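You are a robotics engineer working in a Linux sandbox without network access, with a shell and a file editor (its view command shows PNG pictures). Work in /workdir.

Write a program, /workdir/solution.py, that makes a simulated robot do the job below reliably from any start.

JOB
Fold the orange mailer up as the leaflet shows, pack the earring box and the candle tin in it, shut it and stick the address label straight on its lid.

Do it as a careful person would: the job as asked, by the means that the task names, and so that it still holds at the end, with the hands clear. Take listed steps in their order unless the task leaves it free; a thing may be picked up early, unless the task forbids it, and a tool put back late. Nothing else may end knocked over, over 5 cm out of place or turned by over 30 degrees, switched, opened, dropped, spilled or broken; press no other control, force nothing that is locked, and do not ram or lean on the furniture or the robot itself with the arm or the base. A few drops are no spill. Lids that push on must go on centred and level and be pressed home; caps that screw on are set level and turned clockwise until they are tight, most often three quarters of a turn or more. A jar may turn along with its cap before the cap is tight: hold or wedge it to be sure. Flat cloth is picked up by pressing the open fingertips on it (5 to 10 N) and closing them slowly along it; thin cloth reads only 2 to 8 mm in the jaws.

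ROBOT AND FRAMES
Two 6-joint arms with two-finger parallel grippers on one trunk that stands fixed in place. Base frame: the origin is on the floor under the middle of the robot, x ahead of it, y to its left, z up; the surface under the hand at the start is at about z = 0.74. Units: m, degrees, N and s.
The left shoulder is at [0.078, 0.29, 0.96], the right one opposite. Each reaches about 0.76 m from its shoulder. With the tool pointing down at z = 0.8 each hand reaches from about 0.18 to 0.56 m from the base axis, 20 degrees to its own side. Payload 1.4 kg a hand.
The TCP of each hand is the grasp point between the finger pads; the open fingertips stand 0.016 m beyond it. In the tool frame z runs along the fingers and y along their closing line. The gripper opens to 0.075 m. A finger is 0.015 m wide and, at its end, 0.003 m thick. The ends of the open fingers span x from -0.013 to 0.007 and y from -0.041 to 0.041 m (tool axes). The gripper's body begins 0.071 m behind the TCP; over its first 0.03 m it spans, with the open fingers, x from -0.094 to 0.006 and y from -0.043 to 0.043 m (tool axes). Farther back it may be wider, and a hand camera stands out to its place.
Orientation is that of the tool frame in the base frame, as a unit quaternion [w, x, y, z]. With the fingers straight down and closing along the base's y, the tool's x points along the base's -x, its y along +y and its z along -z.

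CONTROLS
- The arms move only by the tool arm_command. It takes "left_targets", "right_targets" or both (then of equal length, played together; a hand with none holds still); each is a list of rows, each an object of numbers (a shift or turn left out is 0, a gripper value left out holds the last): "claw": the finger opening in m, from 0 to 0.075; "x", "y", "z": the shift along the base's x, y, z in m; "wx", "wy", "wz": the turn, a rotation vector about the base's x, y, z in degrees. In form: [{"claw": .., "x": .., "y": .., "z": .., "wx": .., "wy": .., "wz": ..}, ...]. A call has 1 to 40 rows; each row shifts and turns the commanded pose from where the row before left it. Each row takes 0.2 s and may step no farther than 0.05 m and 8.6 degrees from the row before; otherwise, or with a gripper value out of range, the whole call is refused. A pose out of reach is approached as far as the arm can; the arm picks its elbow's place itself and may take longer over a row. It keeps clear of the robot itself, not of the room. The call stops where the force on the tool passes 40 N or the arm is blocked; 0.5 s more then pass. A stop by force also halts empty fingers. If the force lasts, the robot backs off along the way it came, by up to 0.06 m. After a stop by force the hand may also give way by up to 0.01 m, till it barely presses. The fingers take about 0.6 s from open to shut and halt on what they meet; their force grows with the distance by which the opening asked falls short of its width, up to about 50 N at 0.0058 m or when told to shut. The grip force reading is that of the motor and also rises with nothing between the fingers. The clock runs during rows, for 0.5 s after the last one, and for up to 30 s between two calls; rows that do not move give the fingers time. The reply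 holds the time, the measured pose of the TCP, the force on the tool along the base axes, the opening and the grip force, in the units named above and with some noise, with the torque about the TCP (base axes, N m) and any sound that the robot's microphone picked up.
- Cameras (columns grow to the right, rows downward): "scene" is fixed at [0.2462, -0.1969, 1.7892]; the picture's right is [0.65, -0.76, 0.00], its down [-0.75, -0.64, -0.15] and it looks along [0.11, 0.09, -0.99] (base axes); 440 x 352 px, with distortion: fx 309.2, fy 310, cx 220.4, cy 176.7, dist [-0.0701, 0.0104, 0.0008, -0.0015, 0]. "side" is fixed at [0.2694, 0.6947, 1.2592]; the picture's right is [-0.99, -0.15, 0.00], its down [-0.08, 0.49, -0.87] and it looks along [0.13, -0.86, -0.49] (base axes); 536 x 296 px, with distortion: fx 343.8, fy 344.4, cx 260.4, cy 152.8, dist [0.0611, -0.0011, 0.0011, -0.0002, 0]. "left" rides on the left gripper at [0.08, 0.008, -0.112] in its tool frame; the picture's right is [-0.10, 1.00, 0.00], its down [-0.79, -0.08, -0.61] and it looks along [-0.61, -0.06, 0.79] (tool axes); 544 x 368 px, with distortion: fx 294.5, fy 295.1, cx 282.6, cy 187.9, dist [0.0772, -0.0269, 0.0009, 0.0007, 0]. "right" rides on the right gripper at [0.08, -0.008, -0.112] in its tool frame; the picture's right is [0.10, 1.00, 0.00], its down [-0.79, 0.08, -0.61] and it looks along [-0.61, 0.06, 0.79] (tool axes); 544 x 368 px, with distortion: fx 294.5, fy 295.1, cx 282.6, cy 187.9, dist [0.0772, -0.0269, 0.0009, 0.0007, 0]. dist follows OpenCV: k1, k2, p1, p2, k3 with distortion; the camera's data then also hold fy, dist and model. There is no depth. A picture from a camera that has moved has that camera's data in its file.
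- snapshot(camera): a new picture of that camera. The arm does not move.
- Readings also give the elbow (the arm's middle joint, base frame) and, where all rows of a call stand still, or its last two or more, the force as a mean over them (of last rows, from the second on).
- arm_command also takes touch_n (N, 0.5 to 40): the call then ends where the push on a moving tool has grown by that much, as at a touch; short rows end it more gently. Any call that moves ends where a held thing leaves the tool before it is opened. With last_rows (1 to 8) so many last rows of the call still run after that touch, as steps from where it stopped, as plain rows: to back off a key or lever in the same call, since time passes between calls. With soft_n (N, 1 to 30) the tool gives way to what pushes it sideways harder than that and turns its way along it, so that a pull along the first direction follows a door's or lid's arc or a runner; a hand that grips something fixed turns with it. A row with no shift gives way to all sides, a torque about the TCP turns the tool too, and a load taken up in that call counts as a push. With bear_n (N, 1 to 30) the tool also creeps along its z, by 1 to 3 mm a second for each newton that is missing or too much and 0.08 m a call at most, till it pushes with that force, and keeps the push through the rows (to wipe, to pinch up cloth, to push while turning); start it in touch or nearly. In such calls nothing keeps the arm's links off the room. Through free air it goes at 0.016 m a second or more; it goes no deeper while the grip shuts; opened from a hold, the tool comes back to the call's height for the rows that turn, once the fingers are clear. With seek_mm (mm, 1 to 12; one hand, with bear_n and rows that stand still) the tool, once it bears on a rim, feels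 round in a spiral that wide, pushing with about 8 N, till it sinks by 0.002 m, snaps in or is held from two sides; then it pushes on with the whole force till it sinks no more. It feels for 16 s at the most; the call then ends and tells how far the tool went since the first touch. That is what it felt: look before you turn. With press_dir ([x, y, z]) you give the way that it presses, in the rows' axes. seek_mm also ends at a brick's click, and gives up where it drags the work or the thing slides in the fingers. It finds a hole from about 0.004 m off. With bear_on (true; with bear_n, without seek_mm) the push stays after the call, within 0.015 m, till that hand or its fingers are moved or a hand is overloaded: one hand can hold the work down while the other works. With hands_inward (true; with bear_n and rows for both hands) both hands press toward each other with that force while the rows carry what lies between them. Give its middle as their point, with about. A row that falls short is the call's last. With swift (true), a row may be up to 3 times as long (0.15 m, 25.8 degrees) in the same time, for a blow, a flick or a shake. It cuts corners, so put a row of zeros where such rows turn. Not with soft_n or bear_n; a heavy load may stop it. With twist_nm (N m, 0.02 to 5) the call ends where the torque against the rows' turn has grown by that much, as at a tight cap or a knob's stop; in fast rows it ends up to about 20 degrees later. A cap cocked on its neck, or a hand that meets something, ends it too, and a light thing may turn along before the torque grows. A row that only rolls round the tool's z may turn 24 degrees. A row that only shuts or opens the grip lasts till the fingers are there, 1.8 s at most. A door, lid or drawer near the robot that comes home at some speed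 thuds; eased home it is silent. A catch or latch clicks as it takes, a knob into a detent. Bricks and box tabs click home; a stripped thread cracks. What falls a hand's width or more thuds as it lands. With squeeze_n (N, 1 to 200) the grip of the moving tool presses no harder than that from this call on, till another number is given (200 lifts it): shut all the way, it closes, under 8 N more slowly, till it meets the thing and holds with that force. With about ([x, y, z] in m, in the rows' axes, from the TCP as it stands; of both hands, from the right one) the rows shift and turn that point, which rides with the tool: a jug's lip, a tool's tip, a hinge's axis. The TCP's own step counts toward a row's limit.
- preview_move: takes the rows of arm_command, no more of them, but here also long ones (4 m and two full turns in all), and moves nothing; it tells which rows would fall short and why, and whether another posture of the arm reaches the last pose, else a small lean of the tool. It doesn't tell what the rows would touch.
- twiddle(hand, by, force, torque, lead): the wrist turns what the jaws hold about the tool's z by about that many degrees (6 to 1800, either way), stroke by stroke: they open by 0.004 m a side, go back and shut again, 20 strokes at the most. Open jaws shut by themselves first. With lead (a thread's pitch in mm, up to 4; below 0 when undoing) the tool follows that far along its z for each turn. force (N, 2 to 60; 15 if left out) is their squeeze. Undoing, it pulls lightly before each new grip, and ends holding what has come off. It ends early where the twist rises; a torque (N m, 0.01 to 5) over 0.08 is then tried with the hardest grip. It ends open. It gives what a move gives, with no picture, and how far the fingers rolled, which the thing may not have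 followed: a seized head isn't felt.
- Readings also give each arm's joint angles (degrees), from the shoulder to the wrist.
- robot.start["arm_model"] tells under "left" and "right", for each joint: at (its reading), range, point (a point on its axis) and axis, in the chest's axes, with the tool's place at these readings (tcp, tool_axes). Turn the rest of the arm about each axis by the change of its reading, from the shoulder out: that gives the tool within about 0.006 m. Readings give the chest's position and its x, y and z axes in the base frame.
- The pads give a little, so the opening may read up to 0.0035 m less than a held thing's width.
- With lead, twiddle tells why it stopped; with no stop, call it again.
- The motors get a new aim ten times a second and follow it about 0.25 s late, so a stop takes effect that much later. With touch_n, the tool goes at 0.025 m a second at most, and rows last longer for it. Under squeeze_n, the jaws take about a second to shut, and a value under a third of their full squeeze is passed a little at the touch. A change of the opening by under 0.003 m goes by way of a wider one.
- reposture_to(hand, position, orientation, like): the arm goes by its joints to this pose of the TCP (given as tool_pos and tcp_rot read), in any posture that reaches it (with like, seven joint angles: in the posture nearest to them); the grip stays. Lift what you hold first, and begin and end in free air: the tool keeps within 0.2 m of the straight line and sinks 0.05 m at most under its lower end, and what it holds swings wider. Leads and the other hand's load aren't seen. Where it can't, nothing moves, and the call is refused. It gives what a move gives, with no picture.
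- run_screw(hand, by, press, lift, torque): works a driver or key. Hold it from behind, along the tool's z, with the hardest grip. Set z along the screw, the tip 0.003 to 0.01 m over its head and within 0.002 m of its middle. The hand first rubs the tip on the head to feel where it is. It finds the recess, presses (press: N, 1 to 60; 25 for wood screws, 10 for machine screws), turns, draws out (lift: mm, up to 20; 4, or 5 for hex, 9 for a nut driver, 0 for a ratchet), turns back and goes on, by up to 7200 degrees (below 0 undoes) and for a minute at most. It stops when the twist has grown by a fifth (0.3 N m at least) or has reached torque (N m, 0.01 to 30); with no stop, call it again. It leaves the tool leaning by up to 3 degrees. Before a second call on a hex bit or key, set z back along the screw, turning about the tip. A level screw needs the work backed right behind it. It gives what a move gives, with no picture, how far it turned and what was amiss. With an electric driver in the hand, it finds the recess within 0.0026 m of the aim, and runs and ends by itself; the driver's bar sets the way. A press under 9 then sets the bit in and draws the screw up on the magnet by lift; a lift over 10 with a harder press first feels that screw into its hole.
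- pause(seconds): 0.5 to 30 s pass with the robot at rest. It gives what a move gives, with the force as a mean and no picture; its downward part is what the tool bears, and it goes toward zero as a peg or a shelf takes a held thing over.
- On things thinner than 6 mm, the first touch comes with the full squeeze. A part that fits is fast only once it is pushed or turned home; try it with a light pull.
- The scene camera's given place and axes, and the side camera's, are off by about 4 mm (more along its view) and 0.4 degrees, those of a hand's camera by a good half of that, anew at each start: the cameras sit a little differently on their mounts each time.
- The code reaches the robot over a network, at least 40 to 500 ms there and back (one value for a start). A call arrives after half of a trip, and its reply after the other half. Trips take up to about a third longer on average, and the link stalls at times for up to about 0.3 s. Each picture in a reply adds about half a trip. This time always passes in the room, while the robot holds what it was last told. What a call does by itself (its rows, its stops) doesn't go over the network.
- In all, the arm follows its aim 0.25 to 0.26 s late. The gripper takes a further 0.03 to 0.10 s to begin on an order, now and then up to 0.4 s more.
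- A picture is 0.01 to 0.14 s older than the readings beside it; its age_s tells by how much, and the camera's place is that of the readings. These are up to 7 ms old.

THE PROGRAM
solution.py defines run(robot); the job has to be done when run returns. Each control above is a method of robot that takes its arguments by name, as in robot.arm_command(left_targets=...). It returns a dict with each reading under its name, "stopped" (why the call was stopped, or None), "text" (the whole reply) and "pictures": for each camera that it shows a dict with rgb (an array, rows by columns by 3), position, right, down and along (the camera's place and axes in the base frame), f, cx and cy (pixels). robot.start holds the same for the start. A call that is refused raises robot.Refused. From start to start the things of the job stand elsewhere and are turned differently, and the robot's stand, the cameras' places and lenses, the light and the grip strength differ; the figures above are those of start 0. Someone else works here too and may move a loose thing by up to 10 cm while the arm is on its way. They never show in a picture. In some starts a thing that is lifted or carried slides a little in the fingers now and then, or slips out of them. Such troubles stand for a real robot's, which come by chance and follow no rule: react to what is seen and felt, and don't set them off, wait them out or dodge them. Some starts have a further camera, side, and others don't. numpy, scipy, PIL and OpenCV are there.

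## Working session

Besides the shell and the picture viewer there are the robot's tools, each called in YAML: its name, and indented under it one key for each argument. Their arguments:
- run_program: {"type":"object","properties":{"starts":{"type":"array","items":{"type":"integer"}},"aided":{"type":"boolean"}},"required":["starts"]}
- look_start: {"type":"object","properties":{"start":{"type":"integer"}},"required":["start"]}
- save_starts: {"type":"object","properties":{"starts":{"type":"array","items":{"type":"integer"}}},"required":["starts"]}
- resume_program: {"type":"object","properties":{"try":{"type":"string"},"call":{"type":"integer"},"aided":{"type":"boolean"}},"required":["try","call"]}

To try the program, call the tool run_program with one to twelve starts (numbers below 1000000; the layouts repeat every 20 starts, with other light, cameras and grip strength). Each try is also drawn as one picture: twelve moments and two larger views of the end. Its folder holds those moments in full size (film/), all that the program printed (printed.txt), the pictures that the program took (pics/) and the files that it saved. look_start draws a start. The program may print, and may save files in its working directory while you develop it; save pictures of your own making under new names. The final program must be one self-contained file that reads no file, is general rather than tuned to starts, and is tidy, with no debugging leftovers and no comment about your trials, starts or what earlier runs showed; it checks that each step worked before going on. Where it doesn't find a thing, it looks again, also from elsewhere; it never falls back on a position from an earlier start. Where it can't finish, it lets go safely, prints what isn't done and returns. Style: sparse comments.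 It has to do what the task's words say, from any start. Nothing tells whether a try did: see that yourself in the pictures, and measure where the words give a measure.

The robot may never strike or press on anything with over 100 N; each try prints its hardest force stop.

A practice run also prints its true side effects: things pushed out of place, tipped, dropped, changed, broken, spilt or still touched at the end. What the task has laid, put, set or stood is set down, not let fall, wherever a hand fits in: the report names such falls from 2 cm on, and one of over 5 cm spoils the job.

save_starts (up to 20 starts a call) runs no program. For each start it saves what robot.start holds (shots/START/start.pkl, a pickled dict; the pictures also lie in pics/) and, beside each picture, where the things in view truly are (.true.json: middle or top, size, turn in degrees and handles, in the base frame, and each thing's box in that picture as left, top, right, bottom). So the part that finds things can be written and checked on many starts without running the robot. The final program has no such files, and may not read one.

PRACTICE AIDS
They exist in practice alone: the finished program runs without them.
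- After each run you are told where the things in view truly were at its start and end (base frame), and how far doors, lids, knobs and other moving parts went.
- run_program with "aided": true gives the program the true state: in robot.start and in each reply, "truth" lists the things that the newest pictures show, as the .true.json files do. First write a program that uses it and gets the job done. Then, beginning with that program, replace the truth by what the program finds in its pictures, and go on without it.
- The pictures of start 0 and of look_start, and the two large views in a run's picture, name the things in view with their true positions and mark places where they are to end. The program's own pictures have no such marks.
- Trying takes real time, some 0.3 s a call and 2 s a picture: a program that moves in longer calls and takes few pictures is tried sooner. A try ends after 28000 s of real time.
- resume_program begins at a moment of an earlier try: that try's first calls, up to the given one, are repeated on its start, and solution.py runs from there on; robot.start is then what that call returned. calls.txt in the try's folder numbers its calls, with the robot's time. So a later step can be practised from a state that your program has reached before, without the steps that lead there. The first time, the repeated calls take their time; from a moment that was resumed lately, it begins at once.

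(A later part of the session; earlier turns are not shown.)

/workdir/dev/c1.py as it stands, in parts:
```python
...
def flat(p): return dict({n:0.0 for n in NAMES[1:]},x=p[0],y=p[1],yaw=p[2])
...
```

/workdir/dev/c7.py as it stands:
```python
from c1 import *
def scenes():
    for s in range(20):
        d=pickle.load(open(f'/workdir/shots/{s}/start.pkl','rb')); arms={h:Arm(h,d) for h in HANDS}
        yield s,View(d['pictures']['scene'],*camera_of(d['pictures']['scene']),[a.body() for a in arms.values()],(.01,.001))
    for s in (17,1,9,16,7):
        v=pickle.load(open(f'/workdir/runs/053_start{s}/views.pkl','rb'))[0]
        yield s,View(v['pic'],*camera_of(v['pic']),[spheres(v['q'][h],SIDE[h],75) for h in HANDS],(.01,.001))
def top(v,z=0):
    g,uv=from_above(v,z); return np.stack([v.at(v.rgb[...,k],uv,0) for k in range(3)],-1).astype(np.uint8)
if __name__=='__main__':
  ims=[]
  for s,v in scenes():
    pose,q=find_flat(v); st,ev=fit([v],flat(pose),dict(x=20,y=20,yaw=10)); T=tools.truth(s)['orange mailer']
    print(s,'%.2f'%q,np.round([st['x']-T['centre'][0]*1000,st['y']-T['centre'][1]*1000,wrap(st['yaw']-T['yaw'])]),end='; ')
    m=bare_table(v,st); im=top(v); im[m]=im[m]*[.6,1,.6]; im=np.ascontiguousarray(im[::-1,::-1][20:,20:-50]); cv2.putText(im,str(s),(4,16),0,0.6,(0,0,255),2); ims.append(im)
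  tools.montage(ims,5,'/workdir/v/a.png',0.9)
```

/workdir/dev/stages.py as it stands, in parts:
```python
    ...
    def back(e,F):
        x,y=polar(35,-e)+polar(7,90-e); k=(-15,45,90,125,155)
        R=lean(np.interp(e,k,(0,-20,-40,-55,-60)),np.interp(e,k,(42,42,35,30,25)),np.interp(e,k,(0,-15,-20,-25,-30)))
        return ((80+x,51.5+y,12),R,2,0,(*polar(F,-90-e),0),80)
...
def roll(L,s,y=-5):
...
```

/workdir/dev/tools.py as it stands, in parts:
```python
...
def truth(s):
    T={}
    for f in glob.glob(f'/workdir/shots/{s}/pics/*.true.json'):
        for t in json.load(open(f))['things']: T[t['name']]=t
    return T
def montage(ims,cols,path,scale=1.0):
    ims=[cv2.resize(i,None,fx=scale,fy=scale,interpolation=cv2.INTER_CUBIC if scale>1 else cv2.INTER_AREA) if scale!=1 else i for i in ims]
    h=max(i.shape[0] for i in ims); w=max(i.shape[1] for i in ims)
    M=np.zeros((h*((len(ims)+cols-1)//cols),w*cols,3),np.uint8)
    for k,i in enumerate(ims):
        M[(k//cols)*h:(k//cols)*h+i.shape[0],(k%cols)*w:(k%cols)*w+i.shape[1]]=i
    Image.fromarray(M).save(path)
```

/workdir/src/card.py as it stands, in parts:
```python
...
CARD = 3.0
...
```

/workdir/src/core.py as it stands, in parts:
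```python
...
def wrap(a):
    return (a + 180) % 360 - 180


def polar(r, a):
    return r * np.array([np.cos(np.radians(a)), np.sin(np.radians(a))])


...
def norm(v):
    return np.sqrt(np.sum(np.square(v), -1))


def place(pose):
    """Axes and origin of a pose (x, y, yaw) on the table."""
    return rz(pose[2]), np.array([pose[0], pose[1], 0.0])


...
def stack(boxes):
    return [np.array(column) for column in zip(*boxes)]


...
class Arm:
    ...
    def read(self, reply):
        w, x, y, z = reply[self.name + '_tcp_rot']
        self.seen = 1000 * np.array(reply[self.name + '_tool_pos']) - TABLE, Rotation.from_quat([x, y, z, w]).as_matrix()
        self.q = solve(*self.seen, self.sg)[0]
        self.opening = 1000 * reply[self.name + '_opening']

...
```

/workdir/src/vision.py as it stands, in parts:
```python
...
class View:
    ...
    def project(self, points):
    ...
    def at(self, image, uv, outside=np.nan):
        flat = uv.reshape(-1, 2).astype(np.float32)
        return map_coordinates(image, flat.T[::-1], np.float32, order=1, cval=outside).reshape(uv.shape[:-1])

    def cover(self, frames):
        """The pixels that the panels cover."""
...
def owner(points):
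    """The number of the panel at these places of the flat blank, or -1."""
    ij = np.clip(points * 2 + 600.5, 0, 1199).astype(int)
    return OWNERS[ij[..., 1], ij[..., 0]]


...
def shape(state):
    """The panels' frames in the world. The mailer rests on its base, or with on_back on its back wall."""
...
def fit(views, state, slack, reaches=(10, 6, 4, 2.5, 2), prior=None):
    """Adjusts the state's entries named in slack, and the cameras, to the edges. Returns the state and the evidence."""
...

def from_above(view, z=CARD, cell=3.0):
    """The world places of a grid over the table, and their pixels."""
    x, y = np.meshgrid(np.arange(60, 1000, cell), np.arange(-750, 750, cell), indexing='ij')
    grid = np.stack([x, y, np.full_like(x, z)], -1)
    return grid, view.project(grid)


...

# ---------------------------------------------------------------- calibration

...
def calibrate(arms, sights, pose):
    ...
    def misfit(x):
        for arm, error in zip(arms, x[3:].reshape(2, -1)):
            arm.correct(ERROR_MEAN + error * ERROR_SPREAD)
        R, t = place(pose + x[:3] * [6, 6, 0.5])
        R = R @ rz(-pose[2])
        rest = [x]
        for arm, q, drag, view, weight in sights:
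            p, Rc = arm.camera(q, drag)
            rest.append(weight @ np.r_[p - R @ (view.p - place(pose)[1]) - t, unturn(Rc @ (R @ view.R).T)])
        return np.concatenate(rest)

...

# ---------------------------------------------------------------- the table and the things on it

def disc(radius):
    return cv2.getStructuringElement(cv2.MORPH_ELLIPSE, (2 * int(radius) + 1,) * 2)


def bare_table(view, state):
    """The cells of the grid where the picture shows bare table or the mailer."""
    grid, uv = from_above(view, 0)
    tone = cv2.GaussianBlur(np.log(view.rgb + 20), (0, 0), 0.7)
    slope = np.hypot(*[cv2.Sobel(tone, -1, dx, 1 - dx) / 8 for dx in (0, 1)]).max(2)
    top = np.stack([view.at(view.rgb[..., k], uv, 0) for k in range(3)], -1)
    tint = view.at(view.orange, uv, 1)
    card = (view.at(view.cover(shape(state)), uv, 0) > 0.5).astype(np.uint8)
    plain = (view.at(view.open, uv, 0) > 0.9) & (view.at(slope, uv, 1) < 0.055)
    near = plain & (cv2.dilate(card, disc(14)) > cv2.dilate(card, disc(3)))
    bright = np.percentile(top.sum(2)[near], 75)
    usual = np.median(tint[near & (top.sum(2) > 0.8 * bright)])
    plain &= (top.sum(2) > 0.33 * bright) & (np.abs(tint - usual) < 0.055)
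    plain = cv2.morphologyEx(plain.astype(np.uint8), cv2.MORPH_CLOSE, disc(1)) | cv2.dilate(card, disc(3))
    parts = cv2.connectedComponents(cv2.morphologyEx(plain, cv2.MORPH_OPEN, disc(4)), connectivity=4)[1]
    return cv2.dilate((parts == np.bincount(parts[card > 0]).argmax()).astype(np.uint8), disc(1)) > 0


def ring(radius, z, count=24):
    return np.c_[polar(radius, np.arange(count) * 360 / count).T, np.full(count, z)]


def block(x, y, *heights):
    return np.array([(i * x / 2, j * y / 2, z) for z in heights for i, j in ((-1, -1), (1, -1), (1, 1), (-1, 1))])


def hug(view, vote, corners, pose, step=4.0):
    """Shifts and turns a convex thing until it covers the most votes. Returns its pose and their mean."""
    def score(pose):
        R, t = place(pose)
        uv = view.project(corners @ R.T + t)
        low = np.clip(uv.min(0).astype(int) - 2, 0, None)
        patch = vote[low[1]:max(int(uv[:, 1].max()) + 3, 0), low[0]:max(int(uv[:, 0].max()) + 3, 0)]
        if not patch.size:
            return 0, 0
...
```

View /workdir/v/a.png

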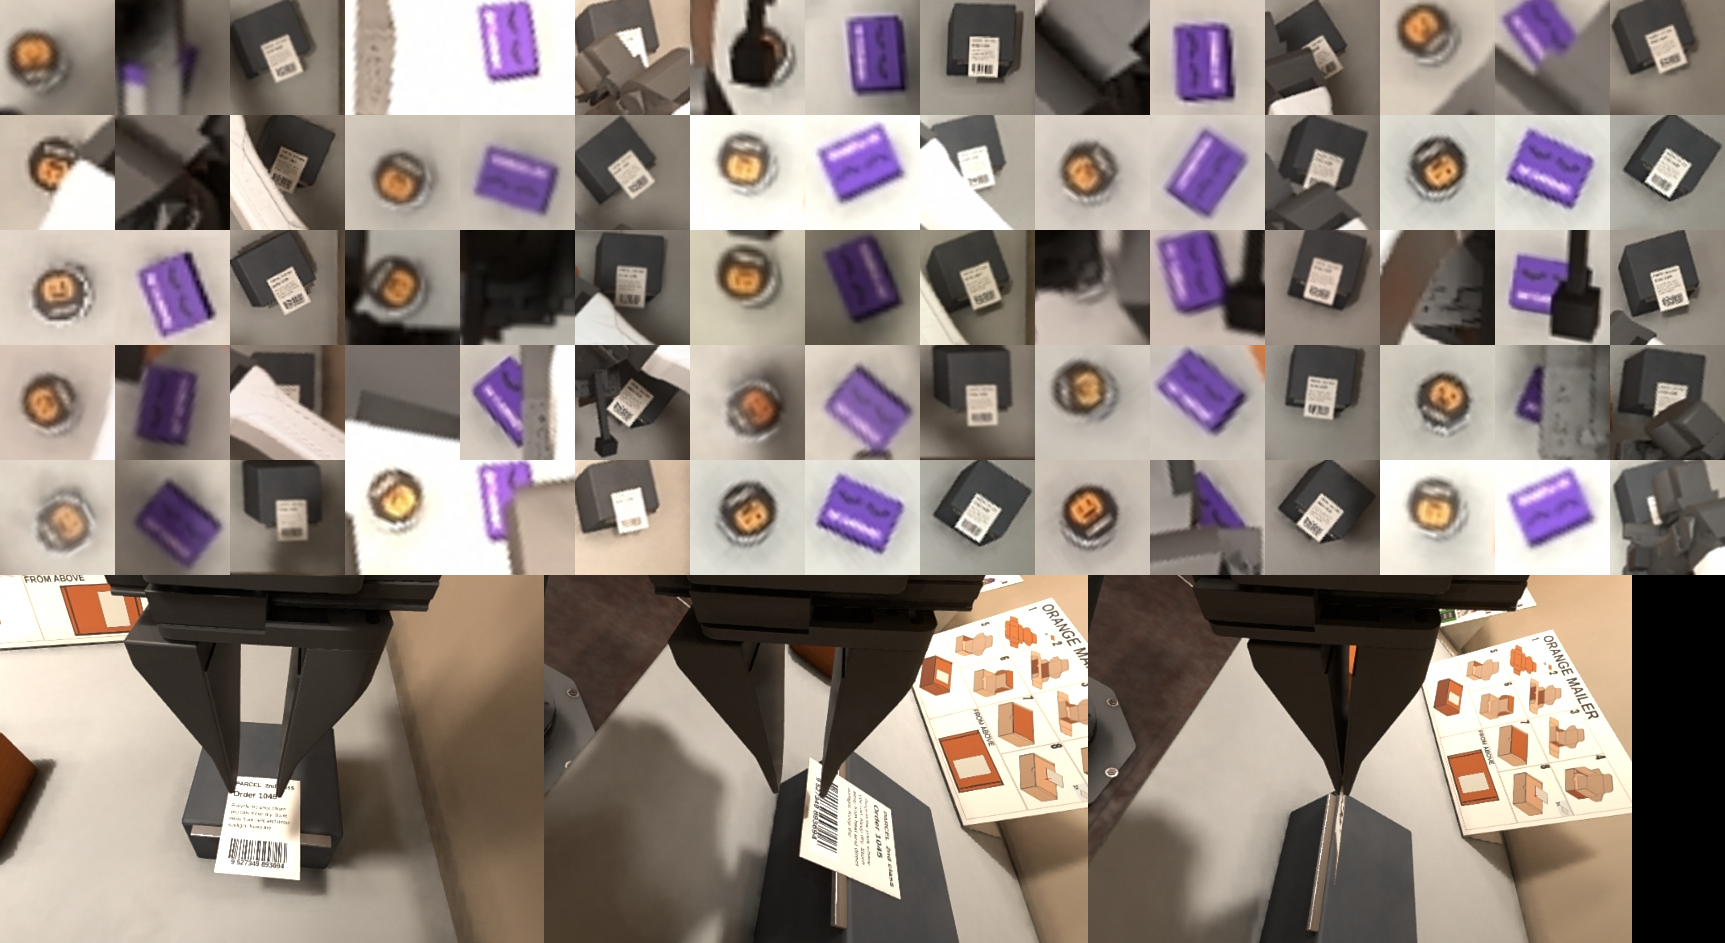

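```bash
cd /workdir/src; python - <<'E'
s=open('vision.py').read()
a=s.index('def from_above'); b=s.index('# ---------------------------------------------------------------- calibration')
s=s[:a].rstrip()+'\n\n\n'+s[b:]
s=s[:s.index('# ---------------------------------------------------------------- the table and')]
s=s.replace('[6, 6, 0.5]','[9, 9, 0.5]')
s+='''# ---------------------------------------------------------------- the table and the things on it

CELL = 3.0
GRID = np.stack(np.meshgrid(np.arange(60, 1000, CELL), np.arange(-750, 750, CELL), [0], indexing='ij'), -1)[:, :, 0]
BOX, TIN, LABEL = 'earring box', 'candle tin', 'address label'
GOODS = (BOX, TIN)
GOODS_HEIGHT, LABEL_HEIGHT = 17, 75


def disc(radius):
    return cv2.getStructuringElement(cv2.MORPH_ELLIPSE, (2 * int(radius) + 1,) * 2)


def block(x, y, *heights):
    return np.array([(i * x / 2, j * y / 2, z) for z in heights for i, j in ((-1, -1), (1, -1), (1, 1), (-1, 1))])


def within(p, x, y):
    return (np.abs(p[..., 0]) <= x / 2) & (np.abs(p[..., 1]) <= y / 2)


def scan(view, cue, z, pattern, size, yaws, allowed=True):
    """The pose at which the cue, seen from above at height z, best follows the pattern (+1 high, -1 low)."""
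    half = int(size / CELL)
    top = np.pad(view.at(cue, view.project(GRID + [0, 0, z]), 0), half)
    local = GRID[:2 * half + 1, :2 * half + 1] - GRID[half, half]
    best = -np.inf, None
    for yaw in yaws:
        kernel = pattern(local @ rz(yaw)).astype(np.float32)
        kernel /= np.where(kernel > 0, (kernel > 0).sum(), (kernel < 0).sum())
        score = np.where(allowed, cv2.matchTemplate(top, kernel, cv2.TM_CCORR), -9)
        i, j = np.unravel_index(score.argmax(), score.shape)
        best = max(best, (score[i, j], (*GRID[i, j, :2], yaw)))
    return np.array(best[1]), best[0]


def hug(view, cue, corners, pose):
    """Shifts and turns a convex thing until the cue drops most across its outline. Returns the pose and that drop."""
    def drop(pose, depth):
        R, t = place(pose)
        points = corners @ R.T + t
        hull = cv2.convexHull(view.project(points).astype(np.float32))[:, 0]
        side = np.roll(hull, -1, 0) - hull
        length = norm(side) + 1e-6
        out = side[:, ::-1] * [1, -1] / length[:, None] * max(0.8, depth * view.f[0] / norm(points[0] - view.p))
        rim = hull + side * np.linspace(0.08, 0.92, 9)[:, None, None]
        step = np.tanh(view.at(cue, rim - out) - view.at(cue, rim + out)) * view.at(view.open, rim, 0)
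        return np.nan_to_num(step).mean(0) @ length / length.sum()

    for depth, step in ((4, 3), (2, 1.2), (1, 0.5), (0.7, 0.2)):
        for _ in range(12):
            tries = pose + step * np.r_[np.zeros((1, 3)), EYE, -EYE] * [1, 1, 1.5]
            scores = [drop(p, depth) for p in tries]
            if max(scores) < scores[0] + 1e-5:
                break
            pose = tries[np.argmax(scores)]
    return pose, drop(pose, 2)


def find_blank(view):
    def pattern(p):
        blank = (owner(p) >= 0).astype(np.uint8)
        return 2.0 * blank - cv2.dilate(blank, disc(4))

    pose, score = scan(view, view.vote, CARD, pattern, 280, range(-180, 180, 5))
    return pose if score > 0.5 else None


def find(view, name, allowed=True, height=0):
    """Pose of a thing that stands at this height and how sure that is (over 1 for a clear sight), or None."""
    r, g, b = cv2.GaussianBlur(view.rgb, (0, 0), 0.6).transpose(2, 0, 1)
    if name == BOX:
        cue = cv2.morphologyEx(np.clip((b - g) / (r + g + b + 20) / 0.1, 0, 1.5), cv2.MORPH_CLOSE, disc(1))
        pose, score = scan(view, cue * view.open, height + 14, lambda p: 2.0 * within(p, 56, 40) - within(p, 80, 64), 52,
                           range(0, 180, 15), allowed)
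        pose, drop = hug(view, cue, block(56, 40, height, height + GOODS_HEIGHT), pose)
        sure = min(score / 0.7, drop / 0.55)
    elif name == TIN:
        cue = np.clip((np.minimum(r, g) - b) / (r + g + b + 20) / 0.1, 0, 1.3) * (r > g)
        cue = np.where(view.open > 0, cue + 0.3 * view.light, 1.8).astype(np.float32)
        z = height + GOODS_HEIGHT
        pose, score = scan(view, cue, z, lambda p: 1.0 * (norm(p) < 9) - (np.abs(norm(p) - 19) < 4), 27, [0], allowed)
        pose, drop = hug(view, -view.light / 0.35, np.c_[polar(22.3, np.arange(0, 360, 20)).T, np.full(18, z)], pose)
        sure = min(score / 0.6, drop / 0.3)
    else:
        level = np.log(0.62 * np.percentile(r[view.open > 0], 85) + 12)
        cue = np.tanh((view.light - level) / 0.25) * view.open
        pose, score = scan(view, cue, LABEL_HEIGHT, lambda p: 1.0 * within(p - [0, 10, 0], 54, 54) - (
            within(p - [0, 30, 0], 88, 84) & ~within(p, 62, 82)), 90, range(-180, 180, 8), allowed)
        pose, drop = hug(view, view.light / 0.5, block(56, 76, LABEL_HEIGHT), pose)
        sure = min(score / 1.3, drop / 0.5)
    return (pose, sure) if sure > 0.6 else None


def bare_table(view, state):
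    """The cells of the grid where the picture shows bare table or the mailer."""
    uv = view.project(GRID)
    tone = cv2.GaussianBlur(np.log(view.rgb + 20), (0, 0), 0.7)
    slope = np.hypot(*[cv2.Sobel(tone, -1, dx, 1 - dx) / 8 for dx in (0, 1)]).max(2)
    light, tint = view.at(view.rgb.sum(2), uv, 0), view.at(view.orange, uv, 1)
    card = (view.at(view.cover(shape(state)), uv, 0) > 0.5).astype(np.uint8)
    plain = (view.at(view.open, uv, 0) > 0.9) & (view.at(slope, uv, 1) < 0.045)
    near = plain & (cv2.dilate(card, disc(14)) > cv2.dilate(card, disc(3)))
    bright = np.percentile(light[near], 75)
    plain &= (light > 0.33 * bright) & (np.abs(tint - np.median(tint[near & (light > 0.8 * bright)])) < 0.055)
    _, parts, sizes, _ = cv2.connectedComponentsWithStats((~plain).astype(np.uint8))
    return plain | (sizes[parts, cv2.CC_STAT_AREA] < 25) | (cv2.dilate(card, disc(3)) > 0)


class Room:
    """What stands still: the table's front and right edges, low things on it, and boards that lean back."""

    def __init__(self, views, state, goods):
        bare = np.any([bare_table(view, state) for view in views], 0)
        for pose in goods:
            bare |= norm(GRID[..., :2] - pose[:2]) < 48
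        parts = cv2.connectedComponents(cv2.morphologyEx(bare.astype(np.uint8), cv2.MORPH_OPEN, disc(4)), connectivity=4)[1]
        bare = cv2.dilate((parts == np.bincount(parts[parts > 0]).argmax()).astype(np.uint8), disc(1)) > 0
        x, y = GRID[:, 0, 0], GRID[0, :, 1]
        self.front, self.right = self.edge(bare[:, np.abs(y) < 420], x), self.edge(bare[x < 800].T, y)
        taken = (~bare & (GRID[..., 0] > self.front + 12) & (GRID[..., 1] > self.right + 12) & (GRID[..., 0] < 840)
                 & (GRID[..., 1] < 560)).astype(np.uint8)
        low, tall = np.zeros_like(taken), np.zeros_like(taken)
        for outline in cv2.findContours(taken, cv2.RETR_EXTERNAL, cv2.CHAIN_APPROX_SIMPLE)[0]:
            hull = cv2.convexHull(outline)
            if cv2.contourArea(hull) * CELL ** 2 > 900:
                kind = tall if x[outline[:, 0, 1].max()] > 830 else low
                cv2.drawContours(kind, [hull if np.ptp(hull[:, 0], axis=0).max() * CELL < 480 else outline], 0, 1, -1)
        tall[x > 830] = 1
        away = lambda mask: cv2.distanceTransform(mask, cv2.DIST_L2, 5) * CELL
        self.low, self.tall = np.minimum(away(1 - low), 999), away(1 - tall) - away(tall)

    @staticmethod
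    def edge(bare, places):
        """Where most columns first show table."""
        first = places[bare.argmax(0)[bare.any(0)]]
        return np.median(first[np.abs(first - max(first, key=lambda v: (np.abs(first - v) < 7).sum())) < 7])

    def gaps(self, centres, radii=0):
        """The distance of each sphere from the things on the table and from the wall beside it."""
        i, j = np.clip(((centres[:, :2] - GRID[0, 0, :2]) / CELL + 0.5).astype(int), 0, np.array(GRID.shape[:2]) - 1).T
        z = centres[:, 2]
        return np.minimum(np.minimum(np.hypot(self.low[i, j], np.maximum(z - 80, 0)), (self.tall[i, j] + 0.45 * z) / 1.1),
                          centres[:, 1] - self.right + 10) - radii
'''
open('vision.py','w').write(s)
E
cd ../dev; cat > c8.py <<'E'
from c7 import *
ims=[]
for s,v in scenes():
    T=tools.truth(s); t0=time.time(); st,ev=fit([v],flat(find_blank(v)),dict(x=20,y=20,yaw=10)); m=T['orange mailer']; e=np.array([st['x']-m['centre'][0]*1000,st['y']-m['centre'][1]*1000]); out=[]; G=[]
    for n in (BOX,TIN,LABEL):
        f=find(v,n,(GRID[...,0]>200)&(GRID[...,0]<760)&(np.abs(GRID[...,1])<560))
        if f and n!=LABEL: G.append(f[0])
        out.append('%s %.2f %s %.0f'%(n[:3],f[1],(f[0][:2]-e-np.array(T[n]['centre'][:2])*1000).round(),wrap((f[0][2]-T[n]['yaw'])*(2 if n==BOX else n==LABEL))/(2 if n==BOX else 1)) if f else n[:3]+' none')
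    R=Room([v],st,G); print(s,' | '.join(out),R.front,R.right,'%.1f s'%(time.time()-t0))
    im=top(v); im[R.low==0]=im[R.low==0]*[.5,.5,1]+[0,0,0]; im[R.tall<=0]=im[R.tall<=0]*[1,.5,.5]; im[int((R.front-60)/3)]=(0,255,0); im[:,int((R.right+750)/3)]=(0,255,0)
    im=np.ascontiguousarray(im[::-1,::-1][20:,40:-30]); cv2.putText(im,str(s),(4,16),0,0.6,(0,0,255),2); ims.append(im)
tools.montage(ims[::2],5,'/workdir/v/a.png',0.8)
E
python c8.py
```

```text
0 ear none | can 1.59 [1. 1.] 0 | add 1.46 [ 1. -2.] -0 207.0 -567.0 0.5 sTraceback (most recent call last):
  File "/workdir/dev/c8.py", line 10, in <module>
    im=top(v); im[R.low==0]=im[R.low==0]*[.5,.5,1]+[0,0,0]; im[R.tall<=0]=im[R.tall<=0]*[1,.5,.5]; im[int((R.front-60)/3)]=(0,255,0); im[:,int((R.right+750)/3)]=(0,255,0)
  File "/workdir/dev/c7.py", line 10, in top
    g,uv=from_above(v,z); return np.stack([v.at(v.rgb[...,k],uv,0) for k in range(3)],-1).astype(np.uint8)
         ^^^^^^^^^^
NameError: name 'from_above' is not defined
```

View /workdir/v/a.png

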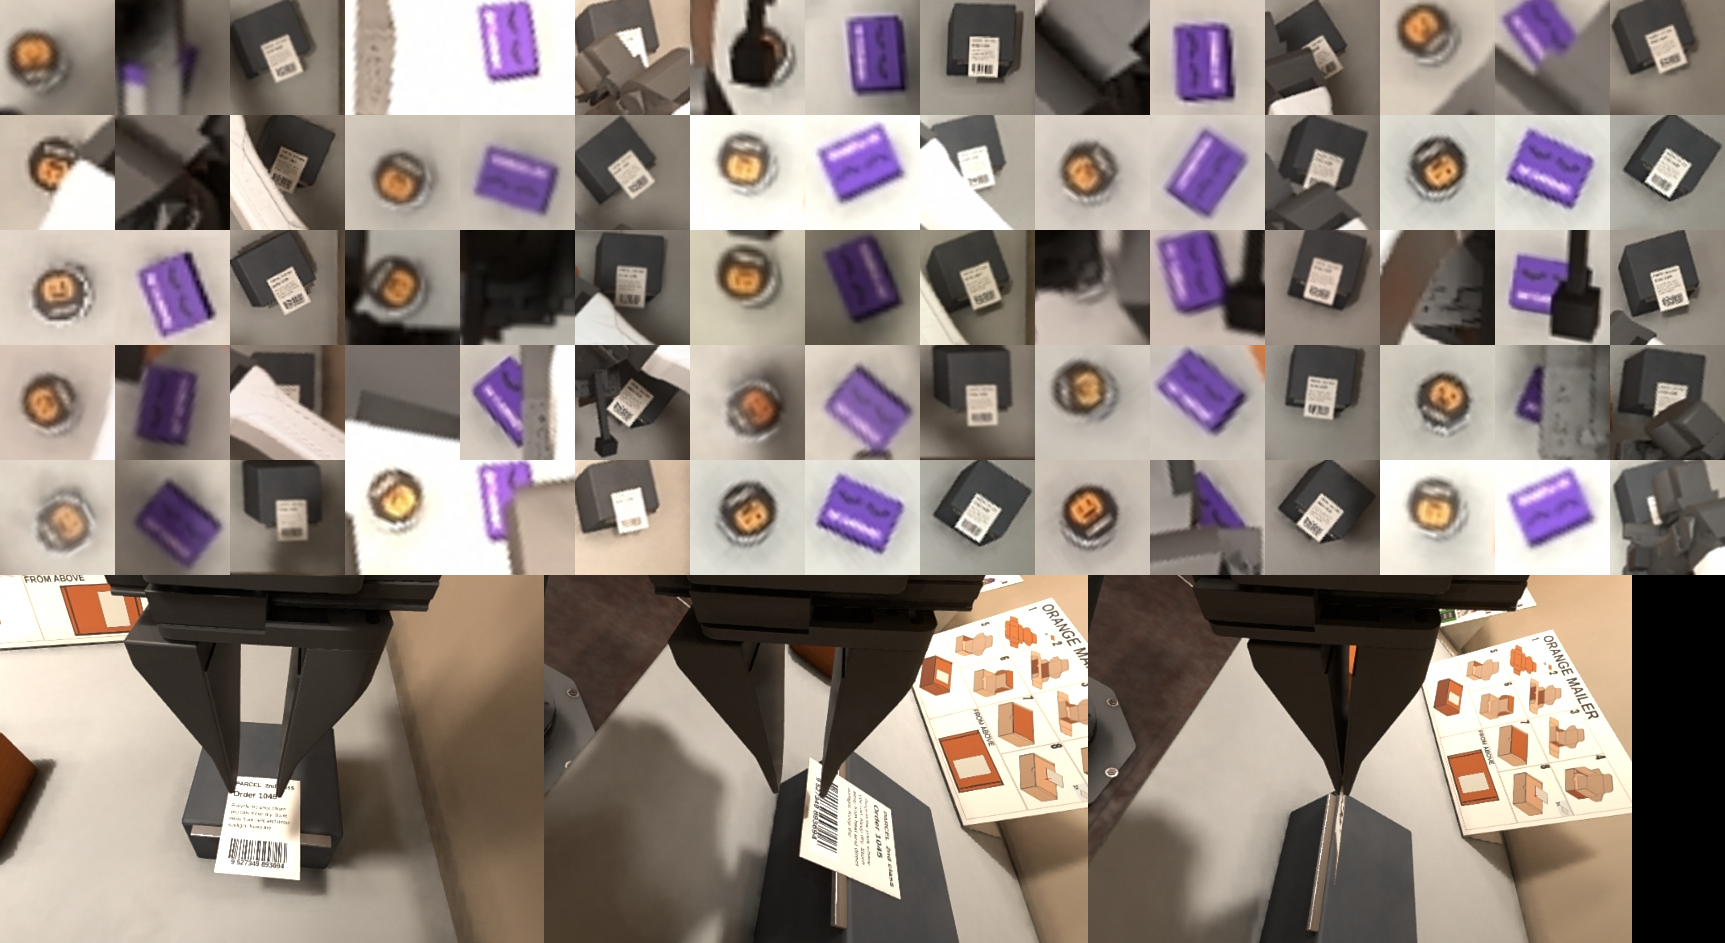

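```bash
cd /workdir; ls; ls src dev; wc -l src/*.py
```

```text
dev
pics
runs
shots
solution.py
src
start0
v
dev:
__pycache__
c1.py
c2.py
c3.py
c4.py
c5.py
c6.py
c7.py
c8.py
cal.pkl
card.py
coll.py
core.py
d1.py
d17.pkl
d2.py
d3.py
d4.py
d5.py
d6.py
dry.py
err.pkl
folded.pkl
kin.py
lab.py
lab2.py
lab3.py
lg.py
m.py
p037.py
pr.sh
stages.py
t1.py
t10.py
t11.py
t12.py
t2.py
t3.py
t4.py
t5.py
t6.py
t7.py
t8.py
t9.py
tools.py
v1.py

src:
card.py
core.py
vision.py
   59 src/card.py
  446 src/core.py
  409 src/vision.py
  914 total
```

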